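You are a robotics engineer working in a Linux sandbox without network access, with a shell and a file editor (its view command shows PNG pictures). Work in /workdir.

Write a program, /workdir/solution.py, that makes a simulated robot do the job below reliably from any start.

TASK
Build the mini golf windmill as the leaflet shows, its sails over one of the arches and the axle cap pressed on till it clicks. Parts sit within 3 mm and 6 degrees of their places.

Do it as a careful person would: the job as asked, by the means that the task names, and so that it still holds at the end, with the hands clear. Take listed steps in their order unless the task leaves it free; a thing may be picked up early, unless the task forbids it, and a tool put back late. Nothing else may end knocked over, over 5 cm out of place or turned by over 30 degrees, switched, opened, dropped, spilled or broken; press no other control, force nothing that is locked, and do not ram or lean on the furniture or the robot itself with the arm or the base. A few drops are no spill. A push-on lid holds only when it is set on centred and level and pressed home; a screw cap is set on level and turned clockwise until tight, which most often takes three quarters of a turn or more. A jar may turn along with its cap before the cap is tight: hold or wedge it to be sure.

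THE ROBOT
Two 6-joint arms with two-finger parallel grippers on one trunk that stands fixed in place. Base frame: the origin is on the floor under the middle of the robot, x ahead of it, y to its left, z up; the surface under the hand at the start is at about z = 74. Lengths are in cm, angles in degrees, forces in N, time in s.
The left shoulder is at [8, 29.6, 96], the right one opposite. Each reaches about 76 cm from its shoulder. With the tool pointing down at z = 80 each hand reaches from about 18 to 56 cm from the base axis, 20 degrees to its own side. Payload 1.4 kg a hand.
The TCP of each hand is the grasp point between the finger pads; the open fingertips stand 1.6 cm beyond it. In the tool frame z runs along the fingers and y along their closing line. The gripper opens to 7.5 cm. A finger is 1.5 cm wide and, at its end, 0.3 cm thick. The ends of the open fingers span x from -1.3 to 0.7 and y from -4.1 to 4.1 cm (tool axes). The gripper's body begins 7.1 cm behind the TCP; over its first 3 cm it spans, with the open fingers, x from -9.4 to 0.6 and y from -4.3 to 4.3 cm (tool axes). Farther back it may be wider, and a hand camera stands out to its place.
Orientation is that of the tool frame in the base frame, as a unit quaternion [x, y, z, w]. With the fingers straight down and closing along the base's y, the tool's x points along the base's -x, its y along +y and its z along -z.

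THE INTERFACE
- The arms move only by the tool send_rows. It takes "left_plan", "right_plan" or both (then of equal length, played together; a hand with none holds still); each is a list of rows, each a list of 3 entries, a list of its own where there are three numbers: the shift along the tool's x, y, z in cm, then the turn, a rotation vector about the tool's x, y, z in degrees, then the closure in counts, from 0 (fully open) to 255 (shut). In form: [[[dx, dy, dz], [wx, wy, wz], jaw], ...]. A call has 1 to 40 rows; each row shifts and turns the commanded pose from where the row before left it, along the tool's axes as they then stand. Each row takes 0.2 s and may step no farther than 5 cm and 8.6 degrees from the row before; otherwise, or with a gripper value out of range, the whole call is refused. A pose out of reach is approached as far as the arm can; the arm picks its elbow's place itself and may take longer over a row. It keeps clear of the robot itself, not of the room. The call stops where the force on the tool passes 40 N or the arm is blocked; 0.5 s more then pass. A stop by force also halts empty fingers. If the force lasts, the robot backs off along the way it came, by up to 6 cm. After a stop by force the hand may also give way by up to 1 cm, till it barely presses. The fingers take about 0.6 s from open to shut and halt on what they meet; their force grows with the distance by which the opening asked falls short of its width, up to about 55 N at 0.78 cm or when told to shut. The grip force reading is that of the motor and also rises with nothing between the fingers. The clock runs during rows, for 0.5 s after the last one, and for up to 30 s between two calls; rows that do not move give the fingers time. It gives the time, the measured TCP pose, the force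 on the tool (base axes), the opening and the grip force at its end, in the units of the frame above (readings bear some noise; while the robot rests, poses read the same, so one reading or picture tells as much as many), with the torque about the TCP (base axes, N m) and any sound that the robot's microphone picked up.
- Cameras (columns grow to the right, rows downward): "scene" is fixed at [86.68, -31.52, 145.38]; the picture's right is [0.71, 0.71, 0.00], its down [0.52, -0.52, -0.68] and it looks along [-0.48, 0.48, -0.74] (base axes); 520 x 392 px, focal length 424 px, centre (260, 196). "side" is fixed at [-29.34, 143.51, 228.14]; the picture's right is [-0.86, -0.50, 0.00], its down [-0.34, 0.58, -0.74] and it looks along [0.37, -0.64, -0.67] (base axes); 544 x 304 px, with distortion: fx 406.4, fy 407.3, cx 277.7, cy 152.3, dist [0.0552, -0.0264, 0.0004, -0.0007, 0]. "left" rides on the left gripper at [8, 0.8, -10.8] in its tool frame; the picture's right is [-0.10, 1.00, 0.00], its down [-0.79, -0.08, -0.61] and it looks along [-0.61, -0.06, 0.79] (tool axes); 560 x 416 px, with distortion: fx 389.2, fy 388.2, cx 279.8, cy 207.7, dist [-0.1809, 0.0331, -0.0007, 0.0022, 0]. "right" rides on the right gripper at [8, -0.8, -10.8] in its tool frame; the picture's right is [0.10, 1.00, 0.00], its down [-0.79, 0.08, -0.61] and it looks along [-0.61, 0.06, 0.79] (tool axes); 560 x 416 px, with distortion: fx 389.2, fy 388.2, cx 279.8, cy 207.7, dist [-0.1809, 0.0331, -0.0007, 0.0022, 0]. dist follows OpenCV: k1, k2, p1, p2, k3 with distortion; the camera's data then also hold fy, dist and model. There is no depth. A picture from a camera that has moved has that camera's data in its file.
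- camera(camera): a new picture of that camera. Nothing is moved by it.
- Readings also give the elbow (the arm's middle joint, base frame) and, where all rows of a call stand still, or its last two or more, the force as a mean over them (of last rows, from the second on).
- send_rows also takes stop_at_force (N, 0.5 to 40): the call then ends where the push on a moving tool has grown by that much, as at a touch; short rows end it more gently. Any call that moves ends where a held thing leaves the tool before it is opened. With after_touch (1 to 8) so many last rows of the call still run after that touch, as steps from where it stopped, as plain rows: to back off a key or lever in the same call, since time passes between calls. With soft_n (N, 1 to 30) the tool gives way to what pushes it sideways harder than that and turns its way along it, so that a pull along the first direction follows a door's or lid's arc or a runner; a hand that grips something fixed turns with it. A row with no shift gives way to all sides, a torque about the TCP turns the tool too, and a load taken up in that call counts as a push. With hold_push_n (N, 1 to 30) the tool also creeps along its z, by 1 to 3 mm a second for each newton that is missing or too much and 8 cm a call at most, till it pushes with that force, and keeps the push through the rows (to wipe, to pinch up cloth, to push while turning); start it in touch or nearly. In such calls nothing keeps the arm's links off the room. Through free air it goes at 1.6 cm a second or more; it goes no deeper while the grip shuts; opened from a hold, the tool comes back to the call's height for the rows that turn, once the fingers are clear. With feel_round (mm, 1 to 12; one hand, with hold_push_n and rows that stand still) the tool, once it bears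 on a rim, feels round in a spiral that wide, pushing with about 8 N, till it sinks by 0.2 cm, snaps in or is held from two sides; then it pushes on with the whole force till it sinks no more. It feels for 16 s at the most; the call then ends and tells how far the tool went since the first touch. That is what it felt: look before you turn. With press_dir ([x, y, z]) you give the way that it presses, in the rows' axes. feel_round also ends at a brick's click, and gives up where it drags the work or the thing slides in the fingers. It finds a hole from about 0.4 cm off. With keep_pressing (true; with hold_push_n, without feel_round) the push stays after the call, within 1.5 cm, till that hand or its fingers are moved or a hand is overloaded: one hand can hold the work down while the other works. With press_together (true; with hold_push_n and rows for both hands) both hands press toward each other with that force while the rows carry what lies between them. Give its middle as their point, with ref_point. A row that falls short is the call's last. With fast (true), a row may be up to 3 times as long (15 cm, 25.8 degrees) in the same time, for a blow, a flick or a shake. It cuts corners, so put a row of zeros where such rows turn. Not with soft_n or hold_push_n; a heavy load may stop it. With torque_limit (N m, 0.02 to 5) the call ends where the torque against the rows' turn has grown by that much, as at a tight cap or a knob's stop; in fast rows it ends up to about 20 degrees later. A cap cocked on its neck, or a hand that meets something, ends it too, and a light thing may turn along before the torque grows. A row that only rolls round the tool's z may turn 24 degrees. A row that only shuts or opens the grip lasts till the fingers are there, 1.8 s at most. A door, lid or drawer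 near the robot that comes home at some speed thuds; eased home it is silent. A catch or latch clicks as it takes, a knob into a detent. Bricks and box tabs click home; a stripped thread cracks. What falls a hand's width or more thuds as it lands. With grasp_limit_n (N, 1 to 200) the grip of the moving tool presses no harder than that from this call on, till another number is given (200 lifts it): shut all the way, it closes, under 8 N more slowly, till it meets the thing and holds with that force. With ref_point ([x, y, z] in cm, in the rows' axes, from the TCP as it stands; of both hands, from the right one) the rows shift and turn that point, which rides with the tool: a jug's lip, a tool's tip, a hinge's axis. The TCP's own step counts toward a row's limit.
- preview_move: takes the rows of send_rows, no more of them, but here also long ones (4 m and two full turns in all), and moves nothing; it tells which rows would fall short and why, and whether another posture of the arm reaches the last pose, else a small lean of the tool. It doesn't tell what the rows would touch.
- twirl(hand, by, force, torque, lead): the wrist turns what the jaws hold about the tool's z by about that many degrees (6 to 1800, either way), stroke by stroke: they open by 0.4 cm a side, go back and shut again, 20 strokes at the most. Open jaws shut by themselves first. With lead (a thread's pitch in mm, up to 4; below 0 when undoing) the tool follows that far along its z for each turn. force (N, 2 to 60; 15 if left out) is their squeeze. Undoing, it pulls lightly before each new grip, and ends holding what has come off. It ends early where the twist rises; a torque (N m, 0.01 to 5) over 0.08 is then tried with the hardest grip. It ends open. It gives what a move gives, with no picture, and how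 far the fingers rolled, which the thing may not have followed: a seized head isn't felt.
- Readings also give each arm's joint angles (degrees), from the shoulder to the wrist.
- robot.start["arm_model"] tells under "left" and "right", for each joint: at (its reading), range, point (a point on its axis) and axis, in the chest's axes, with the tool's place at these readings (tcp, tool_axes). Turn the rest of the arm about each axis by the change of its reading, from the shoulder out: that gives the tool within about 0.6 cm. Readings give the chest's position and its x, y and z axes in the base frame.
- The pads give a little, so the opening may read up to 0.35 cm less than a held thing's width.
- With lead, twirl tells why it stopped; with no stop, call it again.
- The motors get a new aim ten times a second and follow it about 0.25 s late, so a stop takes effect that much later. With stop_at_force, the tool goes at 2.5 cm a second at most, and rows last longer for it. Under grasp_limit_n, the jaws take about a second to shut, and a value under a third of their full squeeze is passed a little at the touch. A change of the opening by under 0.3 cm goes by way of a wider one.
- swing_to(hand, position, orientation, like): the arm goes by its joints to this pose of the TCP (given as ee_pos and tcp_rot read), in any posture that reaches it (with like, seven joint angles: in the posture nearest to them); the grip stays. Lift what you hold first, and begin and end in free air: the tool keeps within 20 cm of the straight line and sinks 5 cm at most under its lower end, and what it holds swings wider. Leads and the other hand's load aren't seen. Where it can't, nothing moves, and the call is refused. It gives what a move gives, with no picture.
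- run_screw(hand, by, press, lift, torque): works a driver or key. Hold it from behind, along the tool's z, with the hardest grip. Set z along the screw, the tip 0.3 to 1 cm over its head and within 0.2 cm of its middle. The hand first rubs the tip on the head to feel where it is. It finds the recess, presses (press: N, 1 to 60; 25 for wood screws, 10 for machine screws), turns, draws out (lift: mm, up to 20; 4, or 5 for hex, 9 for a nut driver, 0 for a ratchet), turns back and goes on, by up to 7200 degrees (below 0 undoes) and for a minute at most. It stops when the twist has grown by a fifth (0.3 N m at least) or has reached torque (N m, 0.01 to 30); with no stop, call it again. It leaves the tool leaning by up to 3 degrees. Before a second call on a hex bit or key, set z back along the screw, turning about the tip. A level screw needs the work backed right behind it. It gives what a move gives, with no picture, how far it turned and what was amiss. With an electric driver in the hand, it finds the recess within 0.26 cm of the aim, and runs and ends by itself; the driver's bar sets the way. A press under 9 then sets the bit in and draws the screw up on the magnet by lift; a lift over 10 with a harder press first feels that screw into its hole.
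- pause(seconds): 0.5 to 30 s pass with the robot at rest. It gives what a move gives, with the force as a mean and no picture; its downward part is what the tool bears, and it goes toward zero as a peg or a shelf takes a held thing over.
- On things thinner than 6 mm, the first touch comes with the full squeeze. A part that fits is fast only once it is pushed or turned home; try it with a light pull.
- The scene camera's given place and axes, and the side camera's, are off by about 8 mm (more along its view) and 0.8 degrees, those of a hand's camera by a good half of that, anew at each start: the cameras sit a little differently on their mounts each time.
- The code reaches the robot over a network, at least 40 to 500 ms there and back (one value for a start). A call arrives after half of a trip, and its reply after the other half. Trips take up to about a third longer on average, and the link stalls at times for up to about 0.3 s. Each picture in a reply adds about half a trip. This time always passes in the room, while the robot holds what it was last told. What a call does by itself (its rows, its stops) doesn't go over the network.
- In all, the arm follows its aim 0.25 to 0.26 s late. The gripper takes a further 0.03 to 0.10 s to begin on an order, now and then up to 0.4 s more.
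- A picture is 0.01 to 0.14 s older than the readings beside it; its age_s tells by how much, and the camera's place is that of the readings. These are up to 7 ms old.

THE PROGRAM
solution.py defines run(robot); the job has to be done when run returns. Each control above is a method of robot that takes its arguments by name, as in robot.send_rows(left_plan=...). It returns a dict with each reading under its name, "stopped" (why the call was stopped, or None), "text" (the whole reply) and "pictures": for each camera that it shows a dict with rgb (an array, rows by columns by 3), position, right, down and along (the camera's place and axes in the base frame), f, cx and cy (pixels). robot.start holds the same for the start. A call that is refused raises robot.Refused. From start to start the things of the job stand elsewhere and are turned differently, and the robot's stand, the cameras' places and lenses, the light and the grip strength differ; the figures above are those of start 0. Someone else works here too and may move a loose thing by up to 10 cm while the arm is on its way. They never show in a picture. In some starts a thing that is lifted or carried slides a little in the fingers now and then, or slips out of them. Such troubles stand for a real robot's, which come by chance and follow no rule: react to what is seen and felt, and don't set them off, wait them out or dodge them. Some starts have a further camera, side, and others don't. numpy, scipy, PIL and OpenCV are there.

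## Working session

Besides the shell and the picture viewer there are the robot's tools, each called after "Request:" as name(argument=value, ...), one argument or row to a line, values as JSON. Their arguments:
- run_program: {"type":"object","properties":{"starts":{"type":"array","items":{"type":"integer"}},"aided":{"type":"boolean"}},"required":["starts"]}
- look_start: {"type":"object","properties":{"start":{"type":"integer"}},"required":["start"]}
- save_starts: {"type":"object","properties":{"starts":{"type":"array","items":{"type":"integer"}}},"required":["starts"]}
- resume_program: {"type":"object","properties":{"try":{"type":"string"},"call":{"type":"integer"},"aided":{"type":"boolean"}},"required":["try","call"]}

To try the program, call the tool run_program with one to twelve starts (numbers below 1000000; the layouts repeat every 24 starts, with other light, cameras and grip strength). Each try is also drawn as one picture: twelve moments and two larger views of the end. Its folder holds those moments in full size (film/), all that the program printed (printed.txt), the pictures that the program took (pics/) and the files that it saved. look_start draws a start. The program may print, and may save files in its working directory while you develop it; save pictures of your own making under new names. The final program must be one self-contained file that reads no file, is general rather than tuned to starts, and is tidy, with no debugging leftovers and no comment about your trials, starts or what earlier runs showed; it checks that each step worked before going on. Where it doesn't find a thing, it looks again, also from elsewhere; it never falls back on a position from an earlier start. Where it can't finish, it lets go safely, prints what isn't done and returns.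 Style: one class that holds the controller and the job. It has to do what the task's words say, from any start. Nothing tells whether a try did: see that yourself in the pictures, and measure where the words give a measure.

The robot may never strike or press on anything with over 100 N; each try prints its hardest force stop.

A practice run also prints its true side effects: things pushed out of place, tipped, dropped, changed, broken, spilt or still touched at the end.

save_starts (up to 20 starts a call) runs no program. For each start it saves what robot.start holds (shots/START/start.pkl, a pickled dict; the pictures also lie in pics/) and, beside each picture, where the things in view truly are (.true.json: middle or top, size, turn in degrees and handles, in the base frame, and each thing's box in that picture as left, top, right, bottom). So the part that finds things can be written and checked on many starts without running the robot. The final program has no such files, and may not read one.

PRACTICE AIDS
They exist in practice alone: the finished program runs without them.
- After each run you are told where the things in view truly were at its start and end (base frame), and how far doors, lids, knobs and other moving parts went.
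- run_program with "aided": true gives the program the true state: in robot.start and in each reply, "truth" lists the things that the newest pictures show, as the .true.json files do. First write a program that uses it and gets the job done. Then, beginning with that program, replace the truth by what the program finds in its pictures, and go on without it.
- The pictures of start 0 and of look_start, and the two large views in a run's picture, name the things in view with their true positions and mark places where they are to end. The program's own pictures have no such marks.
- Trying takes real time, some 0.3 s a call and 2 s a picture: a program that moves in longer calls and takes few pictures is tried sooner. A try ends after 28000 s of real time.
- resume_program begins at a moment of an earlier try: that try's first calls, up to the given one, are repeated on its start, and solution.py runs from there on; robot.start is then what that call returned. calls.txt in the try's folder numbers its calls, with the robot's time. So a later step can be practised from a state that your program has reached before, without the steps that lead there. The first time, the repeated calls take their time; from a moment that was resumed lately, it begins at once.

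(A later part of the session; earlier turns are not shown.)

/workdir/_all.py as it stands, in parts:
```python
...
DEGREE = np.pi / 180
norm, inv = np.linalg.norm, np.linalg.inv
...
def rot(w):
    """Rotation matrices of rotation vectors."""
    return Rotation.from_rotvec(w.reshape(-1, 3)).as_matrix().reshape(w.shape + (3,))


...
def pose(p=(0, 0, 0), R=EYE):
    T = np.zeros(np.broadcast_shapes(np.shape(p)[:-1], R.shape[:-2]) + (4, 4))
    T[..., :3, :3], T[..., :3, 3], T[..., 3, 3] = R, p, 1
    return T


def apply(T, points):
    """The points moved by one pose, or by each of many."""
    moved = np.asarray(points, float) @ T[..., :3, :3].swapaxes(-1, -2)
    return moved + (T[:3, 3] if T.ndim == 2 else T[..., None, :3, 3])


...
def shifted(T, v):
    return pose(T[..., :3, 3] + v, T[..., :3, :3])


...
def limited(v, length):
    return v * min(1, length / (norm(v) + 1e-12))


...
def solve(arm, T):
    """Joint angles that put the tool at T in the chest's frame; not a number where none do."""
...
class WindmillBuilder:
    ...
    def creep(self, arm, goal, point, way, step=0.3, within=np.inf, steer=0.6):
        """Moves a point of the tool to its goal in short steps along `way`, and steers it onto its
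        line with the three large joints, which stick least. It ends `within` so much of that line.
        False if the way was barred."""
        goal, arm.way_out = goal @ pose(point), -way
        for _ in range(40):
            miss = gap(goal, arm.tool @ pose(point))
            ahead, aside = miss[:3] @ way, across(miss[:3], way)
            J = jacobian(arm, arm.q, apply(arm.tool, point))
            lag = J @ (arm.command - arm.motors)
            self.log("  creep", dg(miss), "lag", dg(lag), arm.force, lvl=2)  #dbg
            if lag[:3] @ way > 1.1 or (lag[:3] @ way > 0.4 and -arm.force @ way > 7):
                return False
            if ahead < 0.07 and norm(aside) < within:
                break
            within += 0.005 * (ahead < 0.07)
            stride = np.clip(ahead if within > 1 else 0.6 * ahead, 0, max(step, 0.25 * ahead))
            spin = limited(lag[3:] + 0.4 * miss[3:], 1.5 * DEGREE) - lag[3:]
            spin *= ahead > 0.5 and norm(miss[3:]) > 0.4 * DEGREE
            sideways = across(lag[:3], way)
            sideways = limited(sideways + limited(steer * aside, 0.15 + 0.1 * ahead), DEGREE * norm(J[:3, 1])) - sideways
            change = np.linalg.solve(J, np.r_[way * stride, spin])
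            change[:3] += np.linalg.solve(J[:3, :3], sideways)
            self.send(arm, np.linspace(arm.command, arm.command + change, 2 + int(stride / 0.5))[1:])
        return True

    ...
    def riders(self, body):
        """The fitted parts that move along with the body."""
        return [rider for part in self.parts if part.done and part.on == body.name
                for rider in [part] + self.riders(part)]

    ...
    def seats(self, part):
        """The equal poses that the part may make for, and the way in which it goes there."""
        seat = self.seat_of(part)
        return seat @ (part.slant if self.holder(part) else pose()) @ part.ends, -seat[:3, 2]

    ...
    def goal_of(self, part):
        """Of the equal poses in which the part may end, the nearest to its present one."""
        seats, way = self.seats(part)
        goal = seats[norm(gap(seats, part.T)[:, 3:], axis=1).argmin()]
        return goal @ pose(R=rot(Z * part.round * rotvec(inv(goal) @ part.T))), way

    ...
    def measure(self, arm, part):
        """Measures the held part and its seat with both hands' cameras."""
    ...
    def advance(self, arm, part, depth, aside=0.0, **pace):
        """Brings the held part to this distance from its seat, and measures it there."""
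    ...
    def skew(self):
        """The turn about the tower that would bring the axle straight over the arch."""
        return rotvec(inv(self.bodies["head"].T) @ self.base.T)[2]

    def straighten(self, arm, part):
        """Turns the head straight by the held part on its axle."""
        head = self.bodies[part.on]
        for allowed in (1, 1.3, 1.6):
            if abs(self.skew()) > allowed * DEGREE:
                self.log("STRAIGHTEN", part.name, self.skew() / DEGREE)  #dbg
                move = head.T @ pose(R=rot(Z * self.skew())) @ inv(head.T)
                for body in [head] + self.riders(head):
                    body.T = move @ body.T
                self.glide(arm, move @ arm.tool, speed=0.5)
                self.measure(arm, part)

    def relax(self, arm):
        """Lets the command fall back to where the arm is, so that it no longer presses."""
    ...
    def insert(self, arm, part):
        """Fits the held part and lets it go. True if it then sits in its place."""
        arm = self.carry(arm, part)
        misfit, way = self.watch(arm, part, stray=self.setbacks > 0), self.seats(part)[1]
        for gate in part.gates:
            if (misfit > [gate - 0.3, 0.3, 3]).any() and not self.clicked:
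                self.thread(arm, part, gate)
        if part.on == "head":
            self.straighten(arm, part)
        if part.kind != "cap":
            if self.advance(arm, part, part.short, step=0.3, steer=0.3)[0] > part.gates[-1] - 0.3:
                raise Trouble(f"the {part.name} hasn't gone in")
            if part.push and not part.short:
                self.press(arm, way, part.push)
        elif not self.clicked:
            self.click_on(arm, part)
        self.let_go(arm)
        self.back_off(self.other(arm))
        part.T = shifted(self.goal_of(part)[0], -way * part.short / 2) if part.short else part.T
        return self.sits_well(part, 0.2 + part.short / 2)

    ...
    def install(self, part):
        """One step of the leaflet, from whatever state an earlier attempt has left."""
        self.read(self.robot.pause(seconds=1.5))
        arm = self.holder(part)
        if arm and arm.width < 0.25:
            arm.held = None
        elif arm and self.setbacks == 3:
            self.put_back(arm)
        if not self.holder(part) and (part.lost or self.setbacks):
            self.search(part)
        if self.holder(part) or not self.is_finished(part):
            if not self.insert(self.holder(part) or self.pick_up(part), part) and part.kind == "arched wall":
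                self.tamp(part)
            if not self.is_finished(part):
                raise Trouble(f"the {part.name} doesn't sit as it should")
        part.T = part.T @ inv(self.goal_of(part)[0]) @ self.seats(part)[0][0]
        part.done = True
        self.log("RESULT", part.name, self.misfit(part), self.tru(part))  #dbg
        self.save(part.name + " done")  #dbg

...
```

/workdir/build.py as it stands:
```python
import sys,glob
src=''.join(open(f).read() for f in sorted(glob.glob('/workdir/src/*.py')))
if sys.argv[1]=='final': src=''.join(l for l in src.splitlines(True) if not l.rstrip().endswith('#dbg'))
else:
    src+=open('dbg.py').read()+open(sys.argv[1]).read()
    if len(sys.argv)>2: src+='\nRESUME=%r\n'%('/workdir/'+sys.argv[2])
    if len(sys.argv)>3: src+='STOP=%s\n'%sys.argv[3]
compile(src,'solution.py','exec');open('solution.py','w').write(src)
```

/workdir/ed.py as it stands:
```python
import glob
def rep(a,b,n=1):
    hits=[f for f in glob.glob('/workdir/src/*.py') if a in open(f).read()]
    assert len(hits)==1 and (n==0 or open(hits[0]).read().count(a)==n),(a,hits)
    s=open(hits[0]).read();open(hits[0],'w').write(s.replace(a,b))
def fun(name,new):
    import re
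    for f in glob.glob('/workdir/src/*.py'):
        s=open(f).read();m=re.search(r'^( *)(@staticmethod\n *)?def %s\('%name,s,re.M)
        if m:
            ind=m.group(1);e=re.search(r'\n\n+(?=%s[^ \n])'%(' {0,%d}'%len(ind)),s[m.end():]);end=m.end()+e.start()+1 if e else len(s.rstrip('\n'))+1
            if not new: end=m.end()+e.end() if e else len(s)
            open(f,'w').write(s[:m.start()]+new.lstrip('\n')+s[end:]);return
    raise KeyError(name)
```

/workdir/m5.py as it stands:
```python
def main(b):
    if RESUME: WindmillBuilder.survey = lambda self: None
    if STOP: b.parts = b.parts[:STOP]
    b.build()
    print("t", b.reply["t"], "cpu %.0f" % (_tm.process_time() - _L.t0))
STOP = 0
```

```bash
cd /workdir && cat lg.sh seg.sh; ls runs | tail -12; grep -nE "STATE|measure|STRAI|RETRY|TROUBLE|SOUND|squeeze|sits|RESULT|touch|gripped" runs/025_start48/log.txt | awk '/spacer call/{f=1} f' | cut -c1-190 | head -70
```

```text
#!/bin/bash
# lg.sh RUN from to pattern
awk -v a=$2 -v b=$3 '$2>=a && $2<=b' $(ls -d /workdir/runs/$1 | tail -1)/log.txt | grep -E "${4:-.}" | sed -E 's/^. +([0-9]+) +[0-9]+ +/\1 /; s/ +/ /g; s/\[ /[/g; s/ \]/]/g; s/(^|[^0-9])0\.([0-9])/\1.\2/g' | cut -c1-${5:-190}
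#!/bin/bash
# seg.sh RUN 'from state' 'to state' regex [width]
f=$(ls -d /workdir/runs/$1 | tail -1)/log.txt
a=$(grep "STATE $2 call" $f | head -1 | awk '{print $2}'); b=$(grep "STATE $3 call" $f | tail -1 | awk '{print $2}')
/workdir/lg.sh "$1" ${a:-0} ${b:-9999} "$4" ${5:-170}
019_start1
020_start1
021_start1
022_start12
023_start48
023_start49
023_start52
023_start55
023_start59
023_start62
024_start48
025_start48
784:1  446    20 STATE spacer call 446 t 620.3
788:1  449    20 measure spacer 1.00/62 0.98/121 [-6.55  0.47 -0.42  0.03  1.09  0.07] slid [ 0.09  0.04  0.02 -0.07  0.21 -0.25] on [ 6.76  0.12 19.57] 
803:1  457    20 measure spacer 1.00/63 0.98/127 [-5.29  0.05  0.16 -0.01 -0.18  0.28] slid [-0.03 -0.02 -0.04  0.03  0.09 -0.03] on [ 6.79  0.14 19.55] 
814:1  463    20 measure spacer 0.99/57 0.99/122 [-4.91  0.32 -0.17  0.01  0.19  0.21] slid [0.3  0.01 0.04 0.15 0.09 0.03] on [ 6.79  0.13 19.57] 
821:1  467    21 measure spacer 0.99/57 0.99/123 [-4.79  0.2   0.02 -0.01 -0.23  0.05] slid [ 0.01  0.02  0.04 -0.07 -0.19 -0.01] on [ 6.79  0.13 19.56] 
830:1  472    21 measure spacer 0.97/57 0.99/115 [-3.98  0.21 -0.02 -0.03 -0.46  0.95] slid [-0.01 -0.01 -0.03  0.1  -0.26  0.01] on [ 6.8   0.13 19.56] 
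831:1  472    21 STRAIGHTEN spacer 3.004074079277488
836:1  476    21 measure spacer 0.96/58 1.00/113 [-3.68 -0.06  0.02  0.   -0.25 -0.42] slid [0.01 0.02 0.08 0.11 0.34 0.01] on [ 6.78  0.07 19.57] 
859:1  488    21 measure spacer 0.95/44 0.89/163 [-0.04 -0.1  -0.01  0.04 -1.41 -1.26] slid [-0.03 -0.03 -0.04 -0.26 -0.38 -0.02] on [ 6.93  0.02 19.57] 
865:1  493    21 sits spacer 0.99/60 [0.13 0.06 0.36] 
866:1  493    21 RESULT spacer [0.13 0.06 0.36] 
867:1  493    21 STATE spacer done call 493 t 652.9
898:1  511    22 gripped 2.74 11.8 [-0.05 -0.01 -0.06 -0.02 -0.11 -0.3 ]
907:1  517    22 STATE sails call 517 t 695.1
911:1  520    22 measure sails 0.94/417 0.97/112 [-5.13 -0.26 -0.05 -0.01  0.16  0.16] slid [-0.12  0.01 -0.06  1.65  0.02 -9.26] on [ 6.79  0.03 19.59] 
926:1  528    22 measure sails 0.96/438 0.94/110 [-3.85  0.03  0.02  0.   -0.07 -0.38] slid [ 0.01 -0.   -0.01 -0.01  0.04 -0.01] on [ 6.83  0.03 19.57] 
943:1  537    23 measure sails 0.96/459 0.96/114 [-3.23 -0.17 -0.07  0.01 -0.29 -0.1 ] slid [ 0.01  0.    0.03 -0.04 -0.05 -0.03] on [ 6.79  0.06 19.58] 
952:1  542    23 measure sails 0.94/458 0.98/114 [-3.2  -0.17 -0.05  0.01 -0.3  -0.14] slid [ 0.01 -0.01  0.01  0.04 -0.07 -0.01] on [ 6.79  0.06 19.59] 
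963:1  548    23 measure sails 0.97/477 0.97/109 [-2.42 -0.09 -0.07  0.02 -0.5  -0.35] slid [-0.    0.01 -0.01 -0.05 -0.03  0.02] on [ 6.79  0.06 19.59] 
964:1  548    23 STRAIGHTEN sails -2.3992092465373
969:1  552    23 measure sails 0.95/482 0.97/107 [-2.14 -0.01 -0.06  0.01 -0.48 -0.44] slid [-0.02 -0.01  0.06 -0.04  0.03 -0.07] on [ 6.77  0.09 19.6 ] 
986:1  561    24 measure sails 0.96/480 0.93/117 [-0.23  0.02  0.07  0.   -0.05  0.43] slid [ 0.02  0.02 -0.06  0.01 -0.11  0.04] on [ 6.82  0.11 19.58] 
992:1  566    24 sits sails 0.97/474 [0.26 0.07 0.65] 
1009:1  580    26 RESULT sails [0.23 0.07 0.81] 
1010:1  580    26 STATE sails done call 580 t 745.9
1041:1  598    27 gripped 2.66 16.4 [-0.    0.06 -0.03 -0.04 -0.27  0.11]
1049:1  603    27 STATE cap call 603 t 790.5
1054:1  606    29 measure cap 0.99/57 0.96/85 [-2.9  -0.05 -0.47 -0.02 -0.92 -0.59] slid [-0.    0.02 -0.05 -1.1  -1.52 -0.3 ] on [ 6.75  0.11 19.57] 
1067:1  613    29 measure cap 0.95/54 0.96/91 [-1.88  0.08  0.38 -0.02 -1.06 -0.14] slid [-0.02  0.03 -0.02 -0.02 -0.13 -0.18] on [ 6.77  0.11 19.55] 
1082:1  621    29 measure cap 0.96/58 0.98/88 [-1.3   0.07  0.05 -0.01 -0.45  0.08] slid [ 0.01 -0.01  0.03  0.    0.13 -0.11] on [ 6.78  0.12 19.54] 
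1091:1  626    30 measure cap 0.95/60 0.98/80 [-0.35  0.06 -0.01  0.    0.06 -0.21] slid [ 0.   -0.01  0.02  0.18 -0.    0.02] on [ 6.77  0.13 19.55] 
1092:1  626    30 STRAIGHTEN cap 1.2075719705699712
1097:1  630    30 measure cap 0.98/60 0.97/82 [-0.2   0.02 -0.05  0.01  1.62  1.01] slid [-0.01 -0.01  0.    0.24 -0.24  0.02] on [ 6.73  0.11 19.62] 
1098:1  630    30 STRAIGHTEN cap 1.406698504961804
1103:1  634    30 measure cap 0.99/58 1.00/86 [-0.21  0.03 -0.06 -0.05  3.12  1.48] slid [ 0.01 -0.01  0.01 -0.04 -0.07 -0.06] on [ 6.73  0.13 19.66] 
1104:1  634    30 touch head left 0.6373593504939971 [ 0.3  -0.81 -0.5 ]
1126:1  647    31 squeeze 3 [ 1.   2.  -1.7] [5.5 0.2 0.6] [-1.33  0.04 21.52] [ 9.73  2.84 21.68]
1128:1  648    31 squeeze 6 [-2.8 -1.3 -2. ] [ 7.6  1.6 -0.2] [-1.21 -0.05 21.46] [ 9.69  2.68 21.66]
1130:1  649    31 squeeze 9 [-3.  0. -1.] [ 0.1  0.1 -0.7] [-1.09 -0.16 21.46] [ 9.69  2.56 21.95]
1132:1  650    31 squeeze 12 [-4.2  0.9 -3.8] [-1.2  1.5 -1.7] [-1.   -0.25 21.48] [ 9.71  2.56 21.97]
1134:1  651    31 squeeze 15 [-6.7 -2.2 -2.1] [8.1 2.  2.3] [-0.98 -0.25 21.45] [ 9.59  2.48 21.88]
1136:1  652    31 squeeze 18 [-7.6 -2.9 -2.1] [1.9 2.7 0.2] [-0.87 -0.2  21.51] [ 9.72  2.39 21.89]
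1138:1  653    31 squeeze 21 [-8.  -1.9  0.9] [11.   1.7  1.7] [-0.76 -0.36 21.49] [ 9.7   2.32 21.77]
1139:0  654    31 SOUND heard: snap
1141:1  654    31 squeeze 24 [-11.4  -2.   -2.1] [9.9 3.8 1.2] [-0.72 -0.38 21.59] [ 9.62  2.22 21.67]
1143:1  655    31 squeeze 0 [-2.   0.  -0.4] [-2.3  0.7 -1.3] [-0.75 -0.24 21.57] [10.01  2.46 21.94]
1145:1  656    31 squeeze 0 [-1.  -0.4 -0.1] [1.2 0.6 0.6] [-0.8  -0.21 21.65] [10.09  2.57 21.88]
1152:1  662    31 sits cap 0.95/30 [-0.45  0.25  2.65] 
1153:1  662    31 RESULT cap [-0.45  0.25  2.65] 
1154:1  662    31 STATE cap done call 662 t 844.2
```

```bash
cd /workdir && cat src/a_geom.py | head -135
```

```text
"""Builds the mini golf windmill with two arms, guided by edge models fitted to the pictures.

Lengths are in cm, joint angles in radians and poses are 4 x 4 matrices. "World" is the frame of the
work board: its origin lies on the table under the board's middle, x points away from the robot.
"""
import contextlib
import functools
import itertools
import re
from types import SimpleNamespace as Record

import cv2
import numpy as np
from scipy import ndimage
from scipy.linalg import block_diag
from scipy.sparse.csgraph import dijkstra
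from scipy.spatial.transform import Rotation

# ---------------------------------------------------------------- geometry

EYE = np.eye(3)
X, Y, Z = EYE
DEGREE = np.pi / 180
norm, inv = np.linalg.norm, np.linalg.inv


def unit(v):
    return v / (norm(v, axis=-1, keepdims=True) + 1e-12)


def rot(w):
    """Rotation matrices of rotation vectors."""
    return Rotation.from_rotvec(w.reshape(-1, 3)).as_matrix().reshape(w.shape + (3,))


def rotvec(T):
    return Rotation.from_matrix(T[..., :3, :3]).as_rotvec()


def turn(axis, degrees):
    return rot(np.multiply.outer(np.radians(degrees), axis))


def axes_of(x, y, z):
    """The rotation whose axes come nearest to these."""
    u, _, v = np.linalg.svd(np.array([x, y, z], float).T)
    return u @ v


def pose(p=(0, 0, 0), R=EYE):
    T = np.zeros(np.broadcast_shapes(np.shape(p)[:-1], R.shape[:-2]) + (4, 4))
    T[..., :3, :3], T[..., :3, 3], T[..., 3, 3] = R, p, 1
    return T


def apply(T, points):
    """The points moved by one pose, or by each of many."""
    moved = np.asarray(points, float) @ T[..., :3, :3].swapaxes(-1, -2)
    return moved + (T[:3, 3] if T.ndim == 2 else T[..., None, :3, 3])


def nudge(T, d):
    """T shifted by d[:3] and turned about its own origin by d[3:], both in the outer axes."""
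    return pose(T[:3, 3] + d[..., :3], rot(d[..., 3:]) @ T[:3, :3])


def gap(A, B):
    """The nudge that takes B to A."""
    return np.concatenate([A[..., :3, 3] - B[:3, 3], rotvec(A[..., :3, :3] @ B[:3, :3].T)], -1)


def shifted(T, v):
    return pose(T[..., :3, 3] + v, T[..., :3, :3])


def spread(cm, degrees, R=EYE):
    """Covariance of a nudge with these standard deviations along and about the axes of R."""
    axes = block_diag(R[:3, :3], R[:3, :3]) * np.r_[np.ones(3) * cm, np.ones(3) * np.radians(degrees)]
    return axes @ axes.T


def limited(v, length):
    return v * min(1, length / (norm(v) + 1e-12))


def across(v, direction):
    return v - (v @ direction) * direction


FACETS = unit(np.array(sorted(itertools.product((-1.0, 0.0, 1.0), repeat=3), key=norm)[1:]))


def hull(points, margin=0.0):
    """A convex hull with 26 facets, as rows of normal and offset. The first six make a box."""
    return np.c_[FACETS, -(np.asarray(points) @ FACETS.T).max(0) - margin]


def box(xs, ys, zs):
    return hull(list(itertools.product(xs, ys, zs)))


def capsule(a, b, radius):
    T = pose(a, np.linalg.svd([b - a])[2].T)
    return hull(apply(inv(T), [a, b]), radius) @ inv(T)


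def distance(points, hulls):
    """How far the points are from the nearest hull, up to 8 cm."""
    flat = np.c_[points.reshape(-1, 3), np.ones(points.size // 3)].T.copy()
    least = np.full(flat.shape[1], 8.0)
    for planes in hulls:
        near = np.flatnonzero((planes[:6] @ flat).max(0) < least)
        least[near] = np.minimum(least[near], (planes @ flat[:, near]).max(0))
    return least.reshape(points.shape[:-1])


def screened(points, eye, hulls):
    """Whether one of the hulls lies between each point and the eye."""
    hidden = np.zeros(len(points), bool)
    for planes in hulls:
        a = planes[:, :3] @ points.T + planes[:, 3:]
        b = planes[:, :3] @ eye[:, None] + planes[:, 3:]
        if b.max() > 0:
            t = a / (a - b - 1e-9)
            hidden |= (np.where(a > b, t, 0).max(0, initial=0)
                       < np.where(a > b, 1, t).min(0, initial=1))
    return hidden
```

```bash
cd /workdir && cp -r src old/src_0655 && cat > e1.py <<'EOF'
from ed import *
rep('''        part.T = part.T @ inv(self.goal_of(part)[0]) @ self.seats(part)[0][0]
''','''        if part.on != "head":  # of its equal poses, the one from which the next part's seat is counted
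            part.T = part.T @ inv(self.goal_of(part)[0]) @ self.seats(part)[0][0]
''')
rep('''            change = np.linalg.solve(J, np.r_[way * stride, spin])
            change[:3] += np.linalg.solve(J[:3, :3], sideways)
''','''            spin += limited(J[3:, :3] @ np.linalg.solve(J[:3, :3], sideways), 2.5 * DEGREE * norm(sideways))
            change = np.linalg.solve(J, np.r_[way * stride + sideways, spin])
''')
fun('straighten','''
    def straighten(self, arm, part):
        """Turns the head straight by the held part on its axle."""
        head = self.bodies[part.on]
        for allowed in (1.3, 1.8):
            if abs(self.skew()) > allowed * DEGREE:
                self.log("STRAIGHTEN", part.name, self.skew() / DEGREE)  #dbg
                move = head.T @ pose(R=rot(Z * self.skew())) @ inv(head.T)
                for body in [head] + self.riders(head):
                    body.T = move @ body.T
                self.creep(arm, move @ arm.tool, apply(arm.grip, part.tip), self.seats(part)[1], within=0.06)
                self.measure(arm, part)
''')
rep('''            if self.advance(arm, part, part.short, step=0.3, steer=0.3)[0] > part.gates[-1] - 0.3:
''','''            depth = part.short if part.push else -0.1
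            if self.advance(arm, part, depth, step=0.3, steer=0.3)[0] > part.gates[-1] - 0.3:
''')
rep('''        part.T = shifted(self.goal_of(part)[0], -way * part.short / 2) if part.short else part.T
''','''        if part.short or self.clicked:
            part.T = shifted(self.goal_of(part)[0], -way * part.short / 2)
''')
EOF
python3 e1.py && python3 build.py m5.py
```

```text
(no output)
```

Request:
run_program(
  starts=[73,76,79,83,84,88],
)

```text
start 73: the program ran to its end; ended at 1010 s after 895 calls; force stops 0; side effects: none; picture: runs/026_start73/film.png
truly, at the start (base frame, cm): plain mill wall middle [47.0, 12.0, 80.0], turned 0.0 degrees; arched mill wall middle [28.5, 9.0, 78.7], turned -90.0 degrees; plain mill wall middle [47.0, 6.0, 80.0], turned 0.0 degrees; arched mill wall middle [34.5, 9.0, 78.7], turned -90.0 degrees; mill deck middle [48.0, -30.5, 76.0], turned -90.0 degrees; tower tube middle [31.4, -2.3, 79.1], turned 89.0 degrees; mill head middle [29.2, -9.5, 78.9], turned -90.0 degrees; cork spacer middle [32.1, -17.8, 75.4], turned 10.0 degrees; sail cross middle [32.5, -30.0, 75.5], turned -90.0 degrees; yellow axle cap middle [24.2, -4.1, 75.2], turned 98.0 degrees; green long-sleeved shirt middle [38.1, 30.1, 76.6], its own corners (two of the hem, then the upper outer ends) [[33.5, 29.5, 74.3], [33.0, 33.9, 74.1], [40.6, 36.2, 75.6], [46.0, 26.5, 74.4]], the middle of its top edge [41.4, 39.9, 74.2], 17% lying open; windmill base middle [45.5, -11.0, 75.5], turned -90.0 degrees; windmill work board middle [39.0, -11.0, 75.5], turned -90.0 degrees; red t-shirt middle [35.2, -53.0, 76.2], its own corners (two of the hem, then the upper outer ends) [[30.1, -55.4, 74.3], [35.6, -52.4, 74.2], [38.4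, -59.2, 74.1], [30.8, -41.5, 74.1]], the middle of its top edge [39.7, -49.5, 74.2], 22% lying open; windmill leaflet middle [68.6, -15.5, 87.3], turned -99.0 degrees; folded t-shirt middle [61.1, -50.0, 77.1], turned -89.0 degrees
truly, at the end (base frame, cm): plain mill wall middle [45.6, -7.2, 80.2], turned 0.0 degrees; arched mill wall middle [42.4, -11.0, 80.1], turned -90.0 degrees; plain mill wall middle [45.6, -14.8, 80.2], turned 0.0 degrees; arched mill wall middle [48.8, -11.0, 80.1], turned -90.0 degrees; mill deck middle [45.7, -11.0, 85.3], turned -90.0 degrees; tower tube middle [45.7, -11.0, 89.0], turned 26.0 degrees; mill head middle [43.5, -11.0, 95.3], turned -90.0 degrees; cork spacer middle [42.5, -11.0, 95.4], turned -90.0 degrees; sail cross middle [40.7, -11.0, 95.4], turned -90.0 degrees; yellow axle cap middle [39.0, -11.0, 95.5], turned 90.0 degrees; green long-sleeved shirt middle [38.1, 30.1, 76.6], its own corners (two of the hem, then the upper outer ends) [[33.5, 29.5, 74.3], [33.0, 33.9, 74.1], [40.6, 36.2, 75.6], [46.0, 26.5, 74.4]], the middle of its top edge [41.4, 39.9, 74.2], 17% lying open; red t-shirt middle [35.2, -53.0, 76.2], its own corners (two of the hem, then the upper outer ends) [[30.1, -55.4, 74.3], [35.6, -52.4, 74.2], [38.4, -59.2, 74.1], [30.8, -41.5, 74.1]], the middle of its top edge [39.7, -49.5, 74.2], 22% lying open; windmill base middle [45.5, -11.0, 75.5], turned -90.0 degrees; folded t-shirt middle [61.1, -50.0, 77.1], turned -89.0 degrees; folded t-shirt middle [61.0, -50.9, 75.0], turned -91.0 degrees; windmill work board middle [39.0, -11.0, 75.5], turned -90.0 degrees
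Setback: the left arm has no free way
Setback: the spacer or its seat isn't seen where it should be
Setback: the spacer or its seat isn't seen where it should be
Setback: the spacer or its seat isn't seen where it should be
FOUND spacer [ 0.94  0.14 21.45] False [2.34 0.08 0.84]
RETRY sails 3.0 [2.94 0.11 1.5 ]
SOUND heard: snap
The windmill is built.
t 1009.7 cpu 65

start 76: the program ran to its end; ended at 1033 s after 884 calls; force stops 0; side effects: none; picture: runs/026_start76/film.png
truly, at the start (base frame, cm): plain mill wall middle [57.0, 27.0, 80.0], turned 0.0 degrees; arched mill wall middle [38.5, 24.0, 78.7], turned -90.0 degrees; plain mill wall middle [57.0, 21.0, 80.0], turned 0.0 degrees; arched mill wall middle [44.5, 24.0, 78.7], turned -90.0 degrees; mill deck middle [58.0, -15.5, 76.0], turned -90.0 degrees; tower tube middle [40.5, 13.5, 79.1], turned -90.0 degrees; mill head middle [39.2, 5.5, 78.9], turned -90.0 degrees; cork spacer middle [33.6, -2.1, 75.3], turned -39.0 degrees; sail cross middle [42.5, -15.0, 75.5], turned -90.0 degrees; yellow axle cap middle [34.4, 19.2, 75.2], turned -161.0 degrees; windmill work board middle [49.0, 4.0, 75.5], turned -90.0 degrees; windmill base middle [55.5, 4.0, 75.5], turned -90.0 degrees; red t-shirt middle [45.2, -38.0, 76.2], its own corners (two of the hem, then the upper outer ends) [[40.1, -40.3, 74.3], [45.6, -37.4, 74.2], [48.4, -44.2, 74.1], [40.8, -26.5, 74.1]], the middle of its top edge [49.7, -34.5, 74.2], 22% lying open; green long-sleeved shirt middle [48.1, 45.1, 76.6], its own corners (two of the hem, then the upper outer ends) [[43.5, 44.5, 74.3], [43.0, 48.9, 74.1], [50.6, 51.2, 75.6], [56.0, 41.5, 74.4]], the middle of its top edge [51.4, 54.9, 74.2], 17% lying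 open
truly, at the end (base frame, cm): plain mill wall middle [55.6, 7.8, 80.2], turned 0.0 degrees; arched mill wall middle [52.4, 4.1, 80.1], turned -90.0 degrees; plain mill wall middle [55.6, 0.2, 80.2], turned 0.0 degrees; arched mill wall middle [58.8, 4.1, 80.1], turned -90.0 degrees; mill deck middle [55.6, 4.1, 85.3], turned -90.0 degrees; tower tube middle [55.7, 4.1, 89.0], turned -44.0 degrees; mill head middle [53.3, 4.1, 95.3], turned -89.0 degrees; cork spacer middle [52.3, 4.1, 95.4], turned -89.0 degrees; sail cross middle [50.5, 4.1, 95.4], turned 90.0 degrees; yellow axle cap middle [48.9, 4.1, 95.5], turned 91.0 degrees; red t-shirt middle [45.2, -38.0, 76.2], its own corners (two of the hem, then the upper outer ends) [[40.1, -40.3, 74.3], [45.6, -37.4, 74.2], [48.4, -44.2, 74.1], [40.8, -26.5, 74.1]], the middle of its top edge [49.7, -34.5, 74.2], 22% lying open; green long-sleeved shirt middle [48.1, 45.1, 76.6], its own corners (two of the hem, then the upper outer ends) [[43.5, 44.5, 74.3], [43.0, 48.9, 74.1], [50.6, 51.2, 75.6], [56.0, 41.5, 74.4]], the middle of its top edge [51.4, 54.9, 74.2], 17% lying open; windmill work board middle [49.0, 4.0, 75.5], turned -90.0 degrees; folded t-shirt middle [71.1, -35.0, 77.1], turned -89.0 degrees; folded t-shirt middle [71.0, -35.8, 75.0], turned -91.0 degrees
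RETRY cap 1.0 [1.02 0.69 2.53]
RETRY cap 1.0 [1.05 0.76 2.28]
SOUND heard: snap
The windmill is built.
t 1033.2 cpu 54

start 79: the program ran to its end; ended at 881 s after 858 calls; force stops 0; side effects: none; picture: runs/026_start79/film.png
truly, at the start (base frame, cm): plain mill wall middle [57.0, 17.0, 80.0], turned 0.0 degrees; arched mill wall middle [38.5, 14.0, 78.7], turned -90.0 degrees; plain mill wall middle [57.0, 11.0, 80.0], turned 0.0 degrees; arched mill wall middle [44.5, 14.0, 78.7], turned -90.0 degrees; mill deck middle [58.0, -25.5, 76.0], turned -90.0 degrees; tower tube middle [37.0, -10.7, 79.1], turned 2.0 degrees; mill head middle [39.2, -4.5, 78.9], turned -90.0 degrees; cork spacer middle [43.8, -11.5, 75.4], turned -161.0 degrees; sail cross middle [42.5, -25.0, 75.5], turned -90.0 degrees; yellow axle cap middle [31.6, -29.7, 74.6], turned -83.0 degrees; green long-sleeved shirt middle [48.1, 35.1, 76.6], its own corners (two of the hem, then the upper outer ends) [[43.5, 34.5, 74.3], [43.0, 38.9, 74.1], [50.6, 41.2, 75.6], [56.0, 31.5, 74.4]], the middle of its top edge [51.4, 44.9, 74.2], 17% lying open; windmill work board middle [49.0, -6.0, 75.5], turned -90.0 degrees; windmill base middle [55.5, -6.0, 75.5], turned -90.0 degrees; red t-shirt middle [45.2, -48.0, 76.2], its own corners (two of the hem, then the upper outer ends) [[40.1, -50.4, 74.3], [45.6, -47.4, 74.2], [48.4, -54.2, 74.1], [40.8, -36.5, 74.1]], the middle of its top edge [49.7, -44.5, 74.2], 22% lying open
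truly, at the end (base frame, cm): plain mill wall middle [55.6, -2.2, 80.2], turned 0.0 degrees; arched mill wall middle [52.4, -6.0, 80.1], turned -90.0 degrees; plain mill wall middle [55.6, -9.8, 80.2], turned 0.0 degrees; arched mill wall middle [58.8, -6.0, 80.1], turned -90.0 degrees; mill deck middle [55.7, -6.1, 85.3], turned -90.0 degrees; tower tube middle [55.7, -6.1, 89.0], turned -57.0 degrees; mill head middle [53.4, -6.0, 95.3], turned -92.0 degrees; cork spacer middle [52.4, -6.0, 95.4], turned -92.0 degrees; sail cross middle [50.6, -5.9, 95.4], turned -93.0 degrees; yellow axle cap middle [49.0, -5.9, 95.5], turned -92.0 degrees; green long-sleeved shirt middle [48.1, 35.1, 76.6], its own corners (two of the hem, then the upper outer ends) [[43.5, 34.5, 74.3], [43.0, 38.9, 74.1], [50.6, 41.2, 75.6], [56.0, 31.5, 74.4]], the middle of its top edge [51.4, 44.9, 74.2], 17% lying open; red t-shirt middle [45.2, -48.0, 76.2], its own corners (two of the hem, then the upper outer ends) [[40.1, -50.4, 74.3], [45.6, -47.4, 74.2], [48.4, -54.2, 74.1], [40.8, -36.5, 74.1]], the middle of its top edge [49.7, -44.5, 74.2], 22% lying open; windmill base middle [55.5, -6.0, 75.5], turned -90.0 degrees; folded t-shirt middle [71.1, -45.0, 77.1], turned -89.0 degrees
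SOUND heard: snap
Setback: the cap doesn't sit as it should
FOUND cap [ 0.65  0.12 21.52] True [-0.01  0.08  2.08]
The windmill is built.
t 880.9 cpu 56

start 83: the program ran to its end; ended at 841 s after 774 calls; force stops 0; side effects: none; picture: runs/026_start83/film.png
truly, at the start (base frame, cm): plain mill wall middle [47.0, 12.0, 80.0], turned 0.0 degrees; arched mill wall middle [28.5, 9.0, 78.7], turned -90.0 degrees; plain mill wall middle [47.0, 6.0, 80.0], turned 0.0 degrees; arched mill wall middle [34.5, 9.0, 78.7], turned -90.0 degrees; mill deck middle [48.0, -30.5, 76.0], turned -90.0 degrees; tower tube middle [52.1, 23.8, 76.2], turned 172.0 degrees; mill head middle [29.2, -9.5, 78.9], turned -90.0 degrees; cork spacer middle [27.9, 19.6, 74.8], turned 14.0 degrees; sail cross middle [32.5, -30.0, 75.5], turned -90.0 degrees; yellow axle cap middle [27.8, -1.8, 75.2], turned 121.0 degrees; green long-sleeved shirt middle [38.1, 30.1, 76.6], its own corners (two of the hem, then the upper outer ends) [[33.5, 29.5, 74.3], [33.0, 33.9, 74.1], [40.6, 36.2, 75.6], [46.0, 26.5, 74.4]], the middle of its top edge [41.4, 39.9, 74.2], 17% lying open; windmill base middle [45.5, -11.0, 75.5], turned -90.0 degrees; windmill work board middle [39.0, -11.0, 75.5], turned -90.0 degrees; red t-shirt middle [35.2, -53.0, 76.2], its own corners (two of the hem, then the upper outer ends) [[30.1, -55.4, 74.3], [35.6, -52.4, 74.2], [38.4, -59.2, 74.1], [30.8, -41.5, 74.1]], the middle of its top edge [39.7, -49.5, 74.2], 22% lying open; windmill leaflet middle [67.3, -14.8, 87.3], turned -96.0 degrees; folded t-shirt middle [61.1, -50.0, 77.1], turned -89.0 degrees
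truly, at the end (base frame, cm): plain mill wall middle [45.6, -7.2, 80.2], turned 0.0 degrees; arched mill wall middle [42.3, -11.0, 80.1], turned -90.0 degrees; plain mill wall middle [45.6, -14.8, 80.2], turned 0.0 degrees; arched mill wall middle [48.7, -11.0, 80.1], turned -90.0 degrees; mill deck middle [45.6, -11.1, 85.3], turned -90.0 degrees; tower tube middle [45.7, -11.1, 89.0], turned -60.0 degrees; mill head middle [43.5, -11.0, 95.3], turned -91.0 degrees; cork spacer middle [42.5, -11.0, 95.4], turned 89.0 degrees; sail cross middle [40.7, -11.0, 95.4], turned -92.0 degrees; yellow axle cap middle [39.0, -11.0, 95.5], turned 89.0 degrees; green long-sleeved shirt middle [38.1, 30.1, 76.6], its own corners (two of the hem, then the upper outer ends) [[33.5, 29.5, 74.3], [33.0, 33.9, 74.1], [40.6, 36.2, 75.6], [46.0, 26.5, 74.4]], the middle of its top edge [41.4, 39.9, 74.2], 17% lying open; red t-shirt middle [35.2, -53.0, 76.2], its own corners (two of the hem, then the upper outer ends) [[30.1, -55.4, 74.3], [35.6, -52.4, 74.2], [38.4, -59.2, 74.1], [30.8, -41.5, 74.1]], the middle of its top edge [39.7, -49.5, 74.2], 22% lying open; windmill base middle [45.5, -11.0, 75.5], turned -90.0 degrees; folded t-shirt middle [61.1, -50.0, 77.1], turned -89.0 degrees; folded t-shirt middle [61.0, -50.9, 75.0], turned -91.0 degrees; windmill work board middle [39.0, -11.0, 75.5], turned -90.0 degrees
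SOUND heard: snap
The windmill is built.
t 841.0 cpu 58

start 84: the program ran to its end; ended at 1091 s after 924 calls; force stops 0; side effects: none; picture: runs/026_start84/film.png
truly, at the start (base frame, cm): plain mill wall middle [42.0, 32.0, 80.0], turned 0.0 degrees; arched mill wall middle [23.5, 29.0, 78.7], turned -90.0 degrees; plain mill wall middle [42.0, 26.0, 80.0], turned 0.0 degrees; arched mill wall middle [29.5, 29.0, 78.7], turned -90.0 degrees; mill deck middle [43.0, -10.5, 76.0], turned -90.0 degrees; tower tube middle [23.3, 17.8, 79.1], turned 51.0 degrees; mill head middle [24.2, 10.5, 78.9], turned -90.0 degrees; cork spacer middle [17.2, 17.1, 74.8], turned 174.0 degrees; sail cross middle [27.5, -10.0, 75.5], turned -90.0 degrees; yellow axle cap middle [20.2, 5.0, 75.2], turned 109.0 degrees; windmill work board middle [34.0, 9.0, 75.5], turned -90.0 degrees; windmill base middle [40.5, 9.0, 75.5], turned -90.0 degrees; green long-sleeved shirt middle [33.1, 50.1, 76.6], its own corners (two of the hem, then the upper outer ends) [[28.5, 49.5, 74.3], [28.0, 53.9, 74.1], [35.6, 56.2, 75.6], [41.0, 46.5, 74.4]], the middle of its top edge [36.4, 59.9, 74.2], 17% lying open; red t-shirt middle [30.2, -33.0, 76.2], its own corners (two of the hem, then the upper outer ends) [[25.1, -35.3, 74.3], [30.6, -32.4, 74.2], [33.4, -39.2, 74.1], [25.8, -21.5, 74.1]], the middle of its top edge [34.7, -29.5, 74.2], 22% lying open; windmill leaflet middle [63.9, 10.4, 87.3], turned -97.0 degrees; folded t-shirt middle [56.1, -30.0, 77.1], turned -89.0 degrees
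truly, at the end (base frame, cm): plain mill wall middle [40.6, 12.8, 80.2], turned 0.0 degrees; arched mill wall middle [37.4, 9.1, 80.1], turned -90.0 degrees; plain mill wall middle [40.6, 5.2, 80.2], turned 0.0 degrees; arched mill wall middle [43.8, 9.1, 80.1], turned -90.0 degrees; mill deck middle [40.7, 9.1, 85.3], turned -90.0 degrees; tower tube middle [40.7, 9.1, 89.0], turned -9.0 degrees; mill head middle [38.4, 9.1, 95.3], turned -88.0 degrees; cork spacer middle [37.4, 9.1, 95.4], turned 92.0 degrees; sail cross middle [35.7, 9.0, 95.4], turned -89.0 degrees; yellow axle cap middle [34.0, 8.9, 95.5], turned 92.0 degrees; red t-shirt middle [30.2, -33.0, 76.2], its own corners (two of the hem, then the upper outer ends) [[25.1, -35.3, 74.3], [30.6, -32.4, 74.2], [33.4, -39.2, 74.1], [25.8, -21.5, 74.1]], the middle of its top edge [34.7, -29.5, 74.2], 22% lying open; green long-sleeved shirt middle [33.1, 50.1, 76.6], its own corners (two of the hem, then the upper outer ends) [[28.5, 49.5, 74.3], [28.0, 53.9, 74.1], [35.6, 56.2, 75.6], [41.0, 46.5, 74.4]], the middle of its top edge [36.4, 59.9, 74.2], 17% lying open; folded t-shirt middle [56.1, -30.0, 77.1], turned -89.0 degrees; windmill work board middle [34.0, 9.0, 75.5], turned -90.0 degrees; folded t-shirt middle [56.0, -30.8, 75.0], turned -91.0 degrees; windmill base middle [40.5, 9.0, 75.5], turned -90.0 degrees
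FOUND second arched wall [3.31 0.06 2.44] True [0.02 0.08 0.35]
RETRY deck 1.2 [1.29 0.27 0.31]
Setback: no hand can take the head to its place
FOUND head [-7.46  1.54  3.14] True [-16.4   14.21   0.67]
Setback: the left arm has no free way
FOUND spacer [-16.83   8.11   0.82] True [19.41 22.98 89.07]
Setback: the left arm has no free way
left hand would fall short: row 18, 19, 20, 21, 22, 23, 24, 25, 26, 27, 28, 29, 30 (row 18: the arm would meet the robot's body; short by 0.4 cm and 4.0 degrees; another posture of the arm reaches the last pose)
FOUND spacer [-16.81   8.09   0.88] True [19.38 22.92 89.75]
Setback: the left arm has no free way
left hand would fall short: row 4 (row 4: the arm would meet the robot's body; short by 0.5 cm and 0.0 degrees; no clear posture reaches the last pose from here; it does with the tool turned by [21.0, -19.0, -8.0] degrees about the base axes)
Setback: the left arm can't go the planned way
Setback: the left arm has no free way
SOUND heard: snap
The windmill is built.
t 1091.0 cpu 69

start 88: the program ran to its end; ended at 810 s after 812 calls; force stops 0; side effects: none; picture: runs/026_start88/film.png
truly, at the start (base frame, cm): plain mill wall middle [57.0, 32.0, 80.0], turned 0.0 degrees; arched mill wall middle [38.5, 29.0, 78.7], turned -90.0 degrees; plain mill wall middle [57.0, 26.0, 80.0], turned 0.0 degrees; arched mill wall middle [44.5, 29.0, 78.7], turned -90.0 degrees; mill deck middle [58.0, -10.5, 76.0], turned -90.0 degrees; tower tube middle [37.9, 19.5, 79.1], turned -177.0 degrees; mill head middle [39.2, 10.5, 78.9], turned -90.0 degrees; cork spacer middle [40.6, 1.8, 75.4], turned 136.0 degrees; sail cross middle [37.6, -11.0, 75.5], turned -175.0 degrees; yellow axle cap middle [31.1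, 1.7, 74.6], turned 167.0 degrees; green long-sleeved shirt middle [48.1, 50.1, 76.6], its own corners (two of the hem, then the upper outer ends) [[43.5, 49.5, 74.3], [43.0, 53.9, 74.1], [50.6, 56.2, 75.6], [56.0, 46.5, 74.4]], the middle of its top edge [51.4, 59.9, 74.2], 17% lying open; windmill work board middle [49.0, 9.0, 75.5], turned -90.0 degrees; windmill base middle [55.5, 9.0, 75.5], turned -90.0 degrees; red t-shirt middle [45.2, -33.0, 76.2], its own corners (two of the hem, then the upper outer ends) [[40.1, -35.3, 74.3], [45.6, -32.4, 74.2], [48.4, -39.2, 74.1], [40.8, -21.5, 74.1]], the middle of its top edge [49.7, -29.5, 74.2], 22% lying open
truly, at the end (base frame, cm): plain mill wall middle [55.6, 12.8, 80.2], turned 0.0 degrees; arched mill wall middle [52.3, 8.9, 80.1], turned -90.0 degrees; plain mill wall middle [55.6, 5.2, 80.2], turned 0.0 degrees; arched mill wall middle [58.7, 8.9, 80.1], turned -90.0 degrees; mill deck middle [55.6, 9.0, 85.3], turned -90.0 degrees; tower tube middle [55.7, 9.0, 89.0], turned 109.0 degrees; mill head middle [53.3, 9.0, 95.3], turned -89.0 degrees; cork spacer middle [52.3, 9.0, 95.4], turned 91.0 degrees; sail cross middle [50.6, 8.9, 95.4], turned 91.0 degrees; yellow axle cap middle [48.9, 8.9, 95.5], turned 91.0 degrees; red t-shirt middle [45.2, -33.0, 76.2], its own corners (two of the hem, then the upper outer ends) [[40.1, -35.3, 74.3], [45.6, -32.4, 74.2], [48.4, -39.2, 74.1], [40.8, -21.5, 74.1]], the middle of its top edge [49.7, -29.5, 74.2], 22% lying open; green long-sleeved shirt middle [48.1, 50.1, 76.6], its own corners (two of the hem, then the upper outer ends) [[43.5, 49.5, 74.3], [43.0, 53.9, 74.1], [50.6, 56.2, 75.6], [56.0, 46.5, 74.4]], the middle of its top edge [51.4, 59.9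, 74.2], 17% lying open; windmill work board middle [49.0, 9.0, 75.5], turned -90.0 degrees; windmill base middle [55.5, 9.0, 75.5], turned -90.0 degrees; folded t-shirt middle [71.1, -30.0, 77.1], turned -89.0 degrees; folded t-shirt middle [71.0, -30.8, 75.0], turned -91.0 degrees
SOUND heard: snap
The windmill is built.
t 810.4 cpu 52
```

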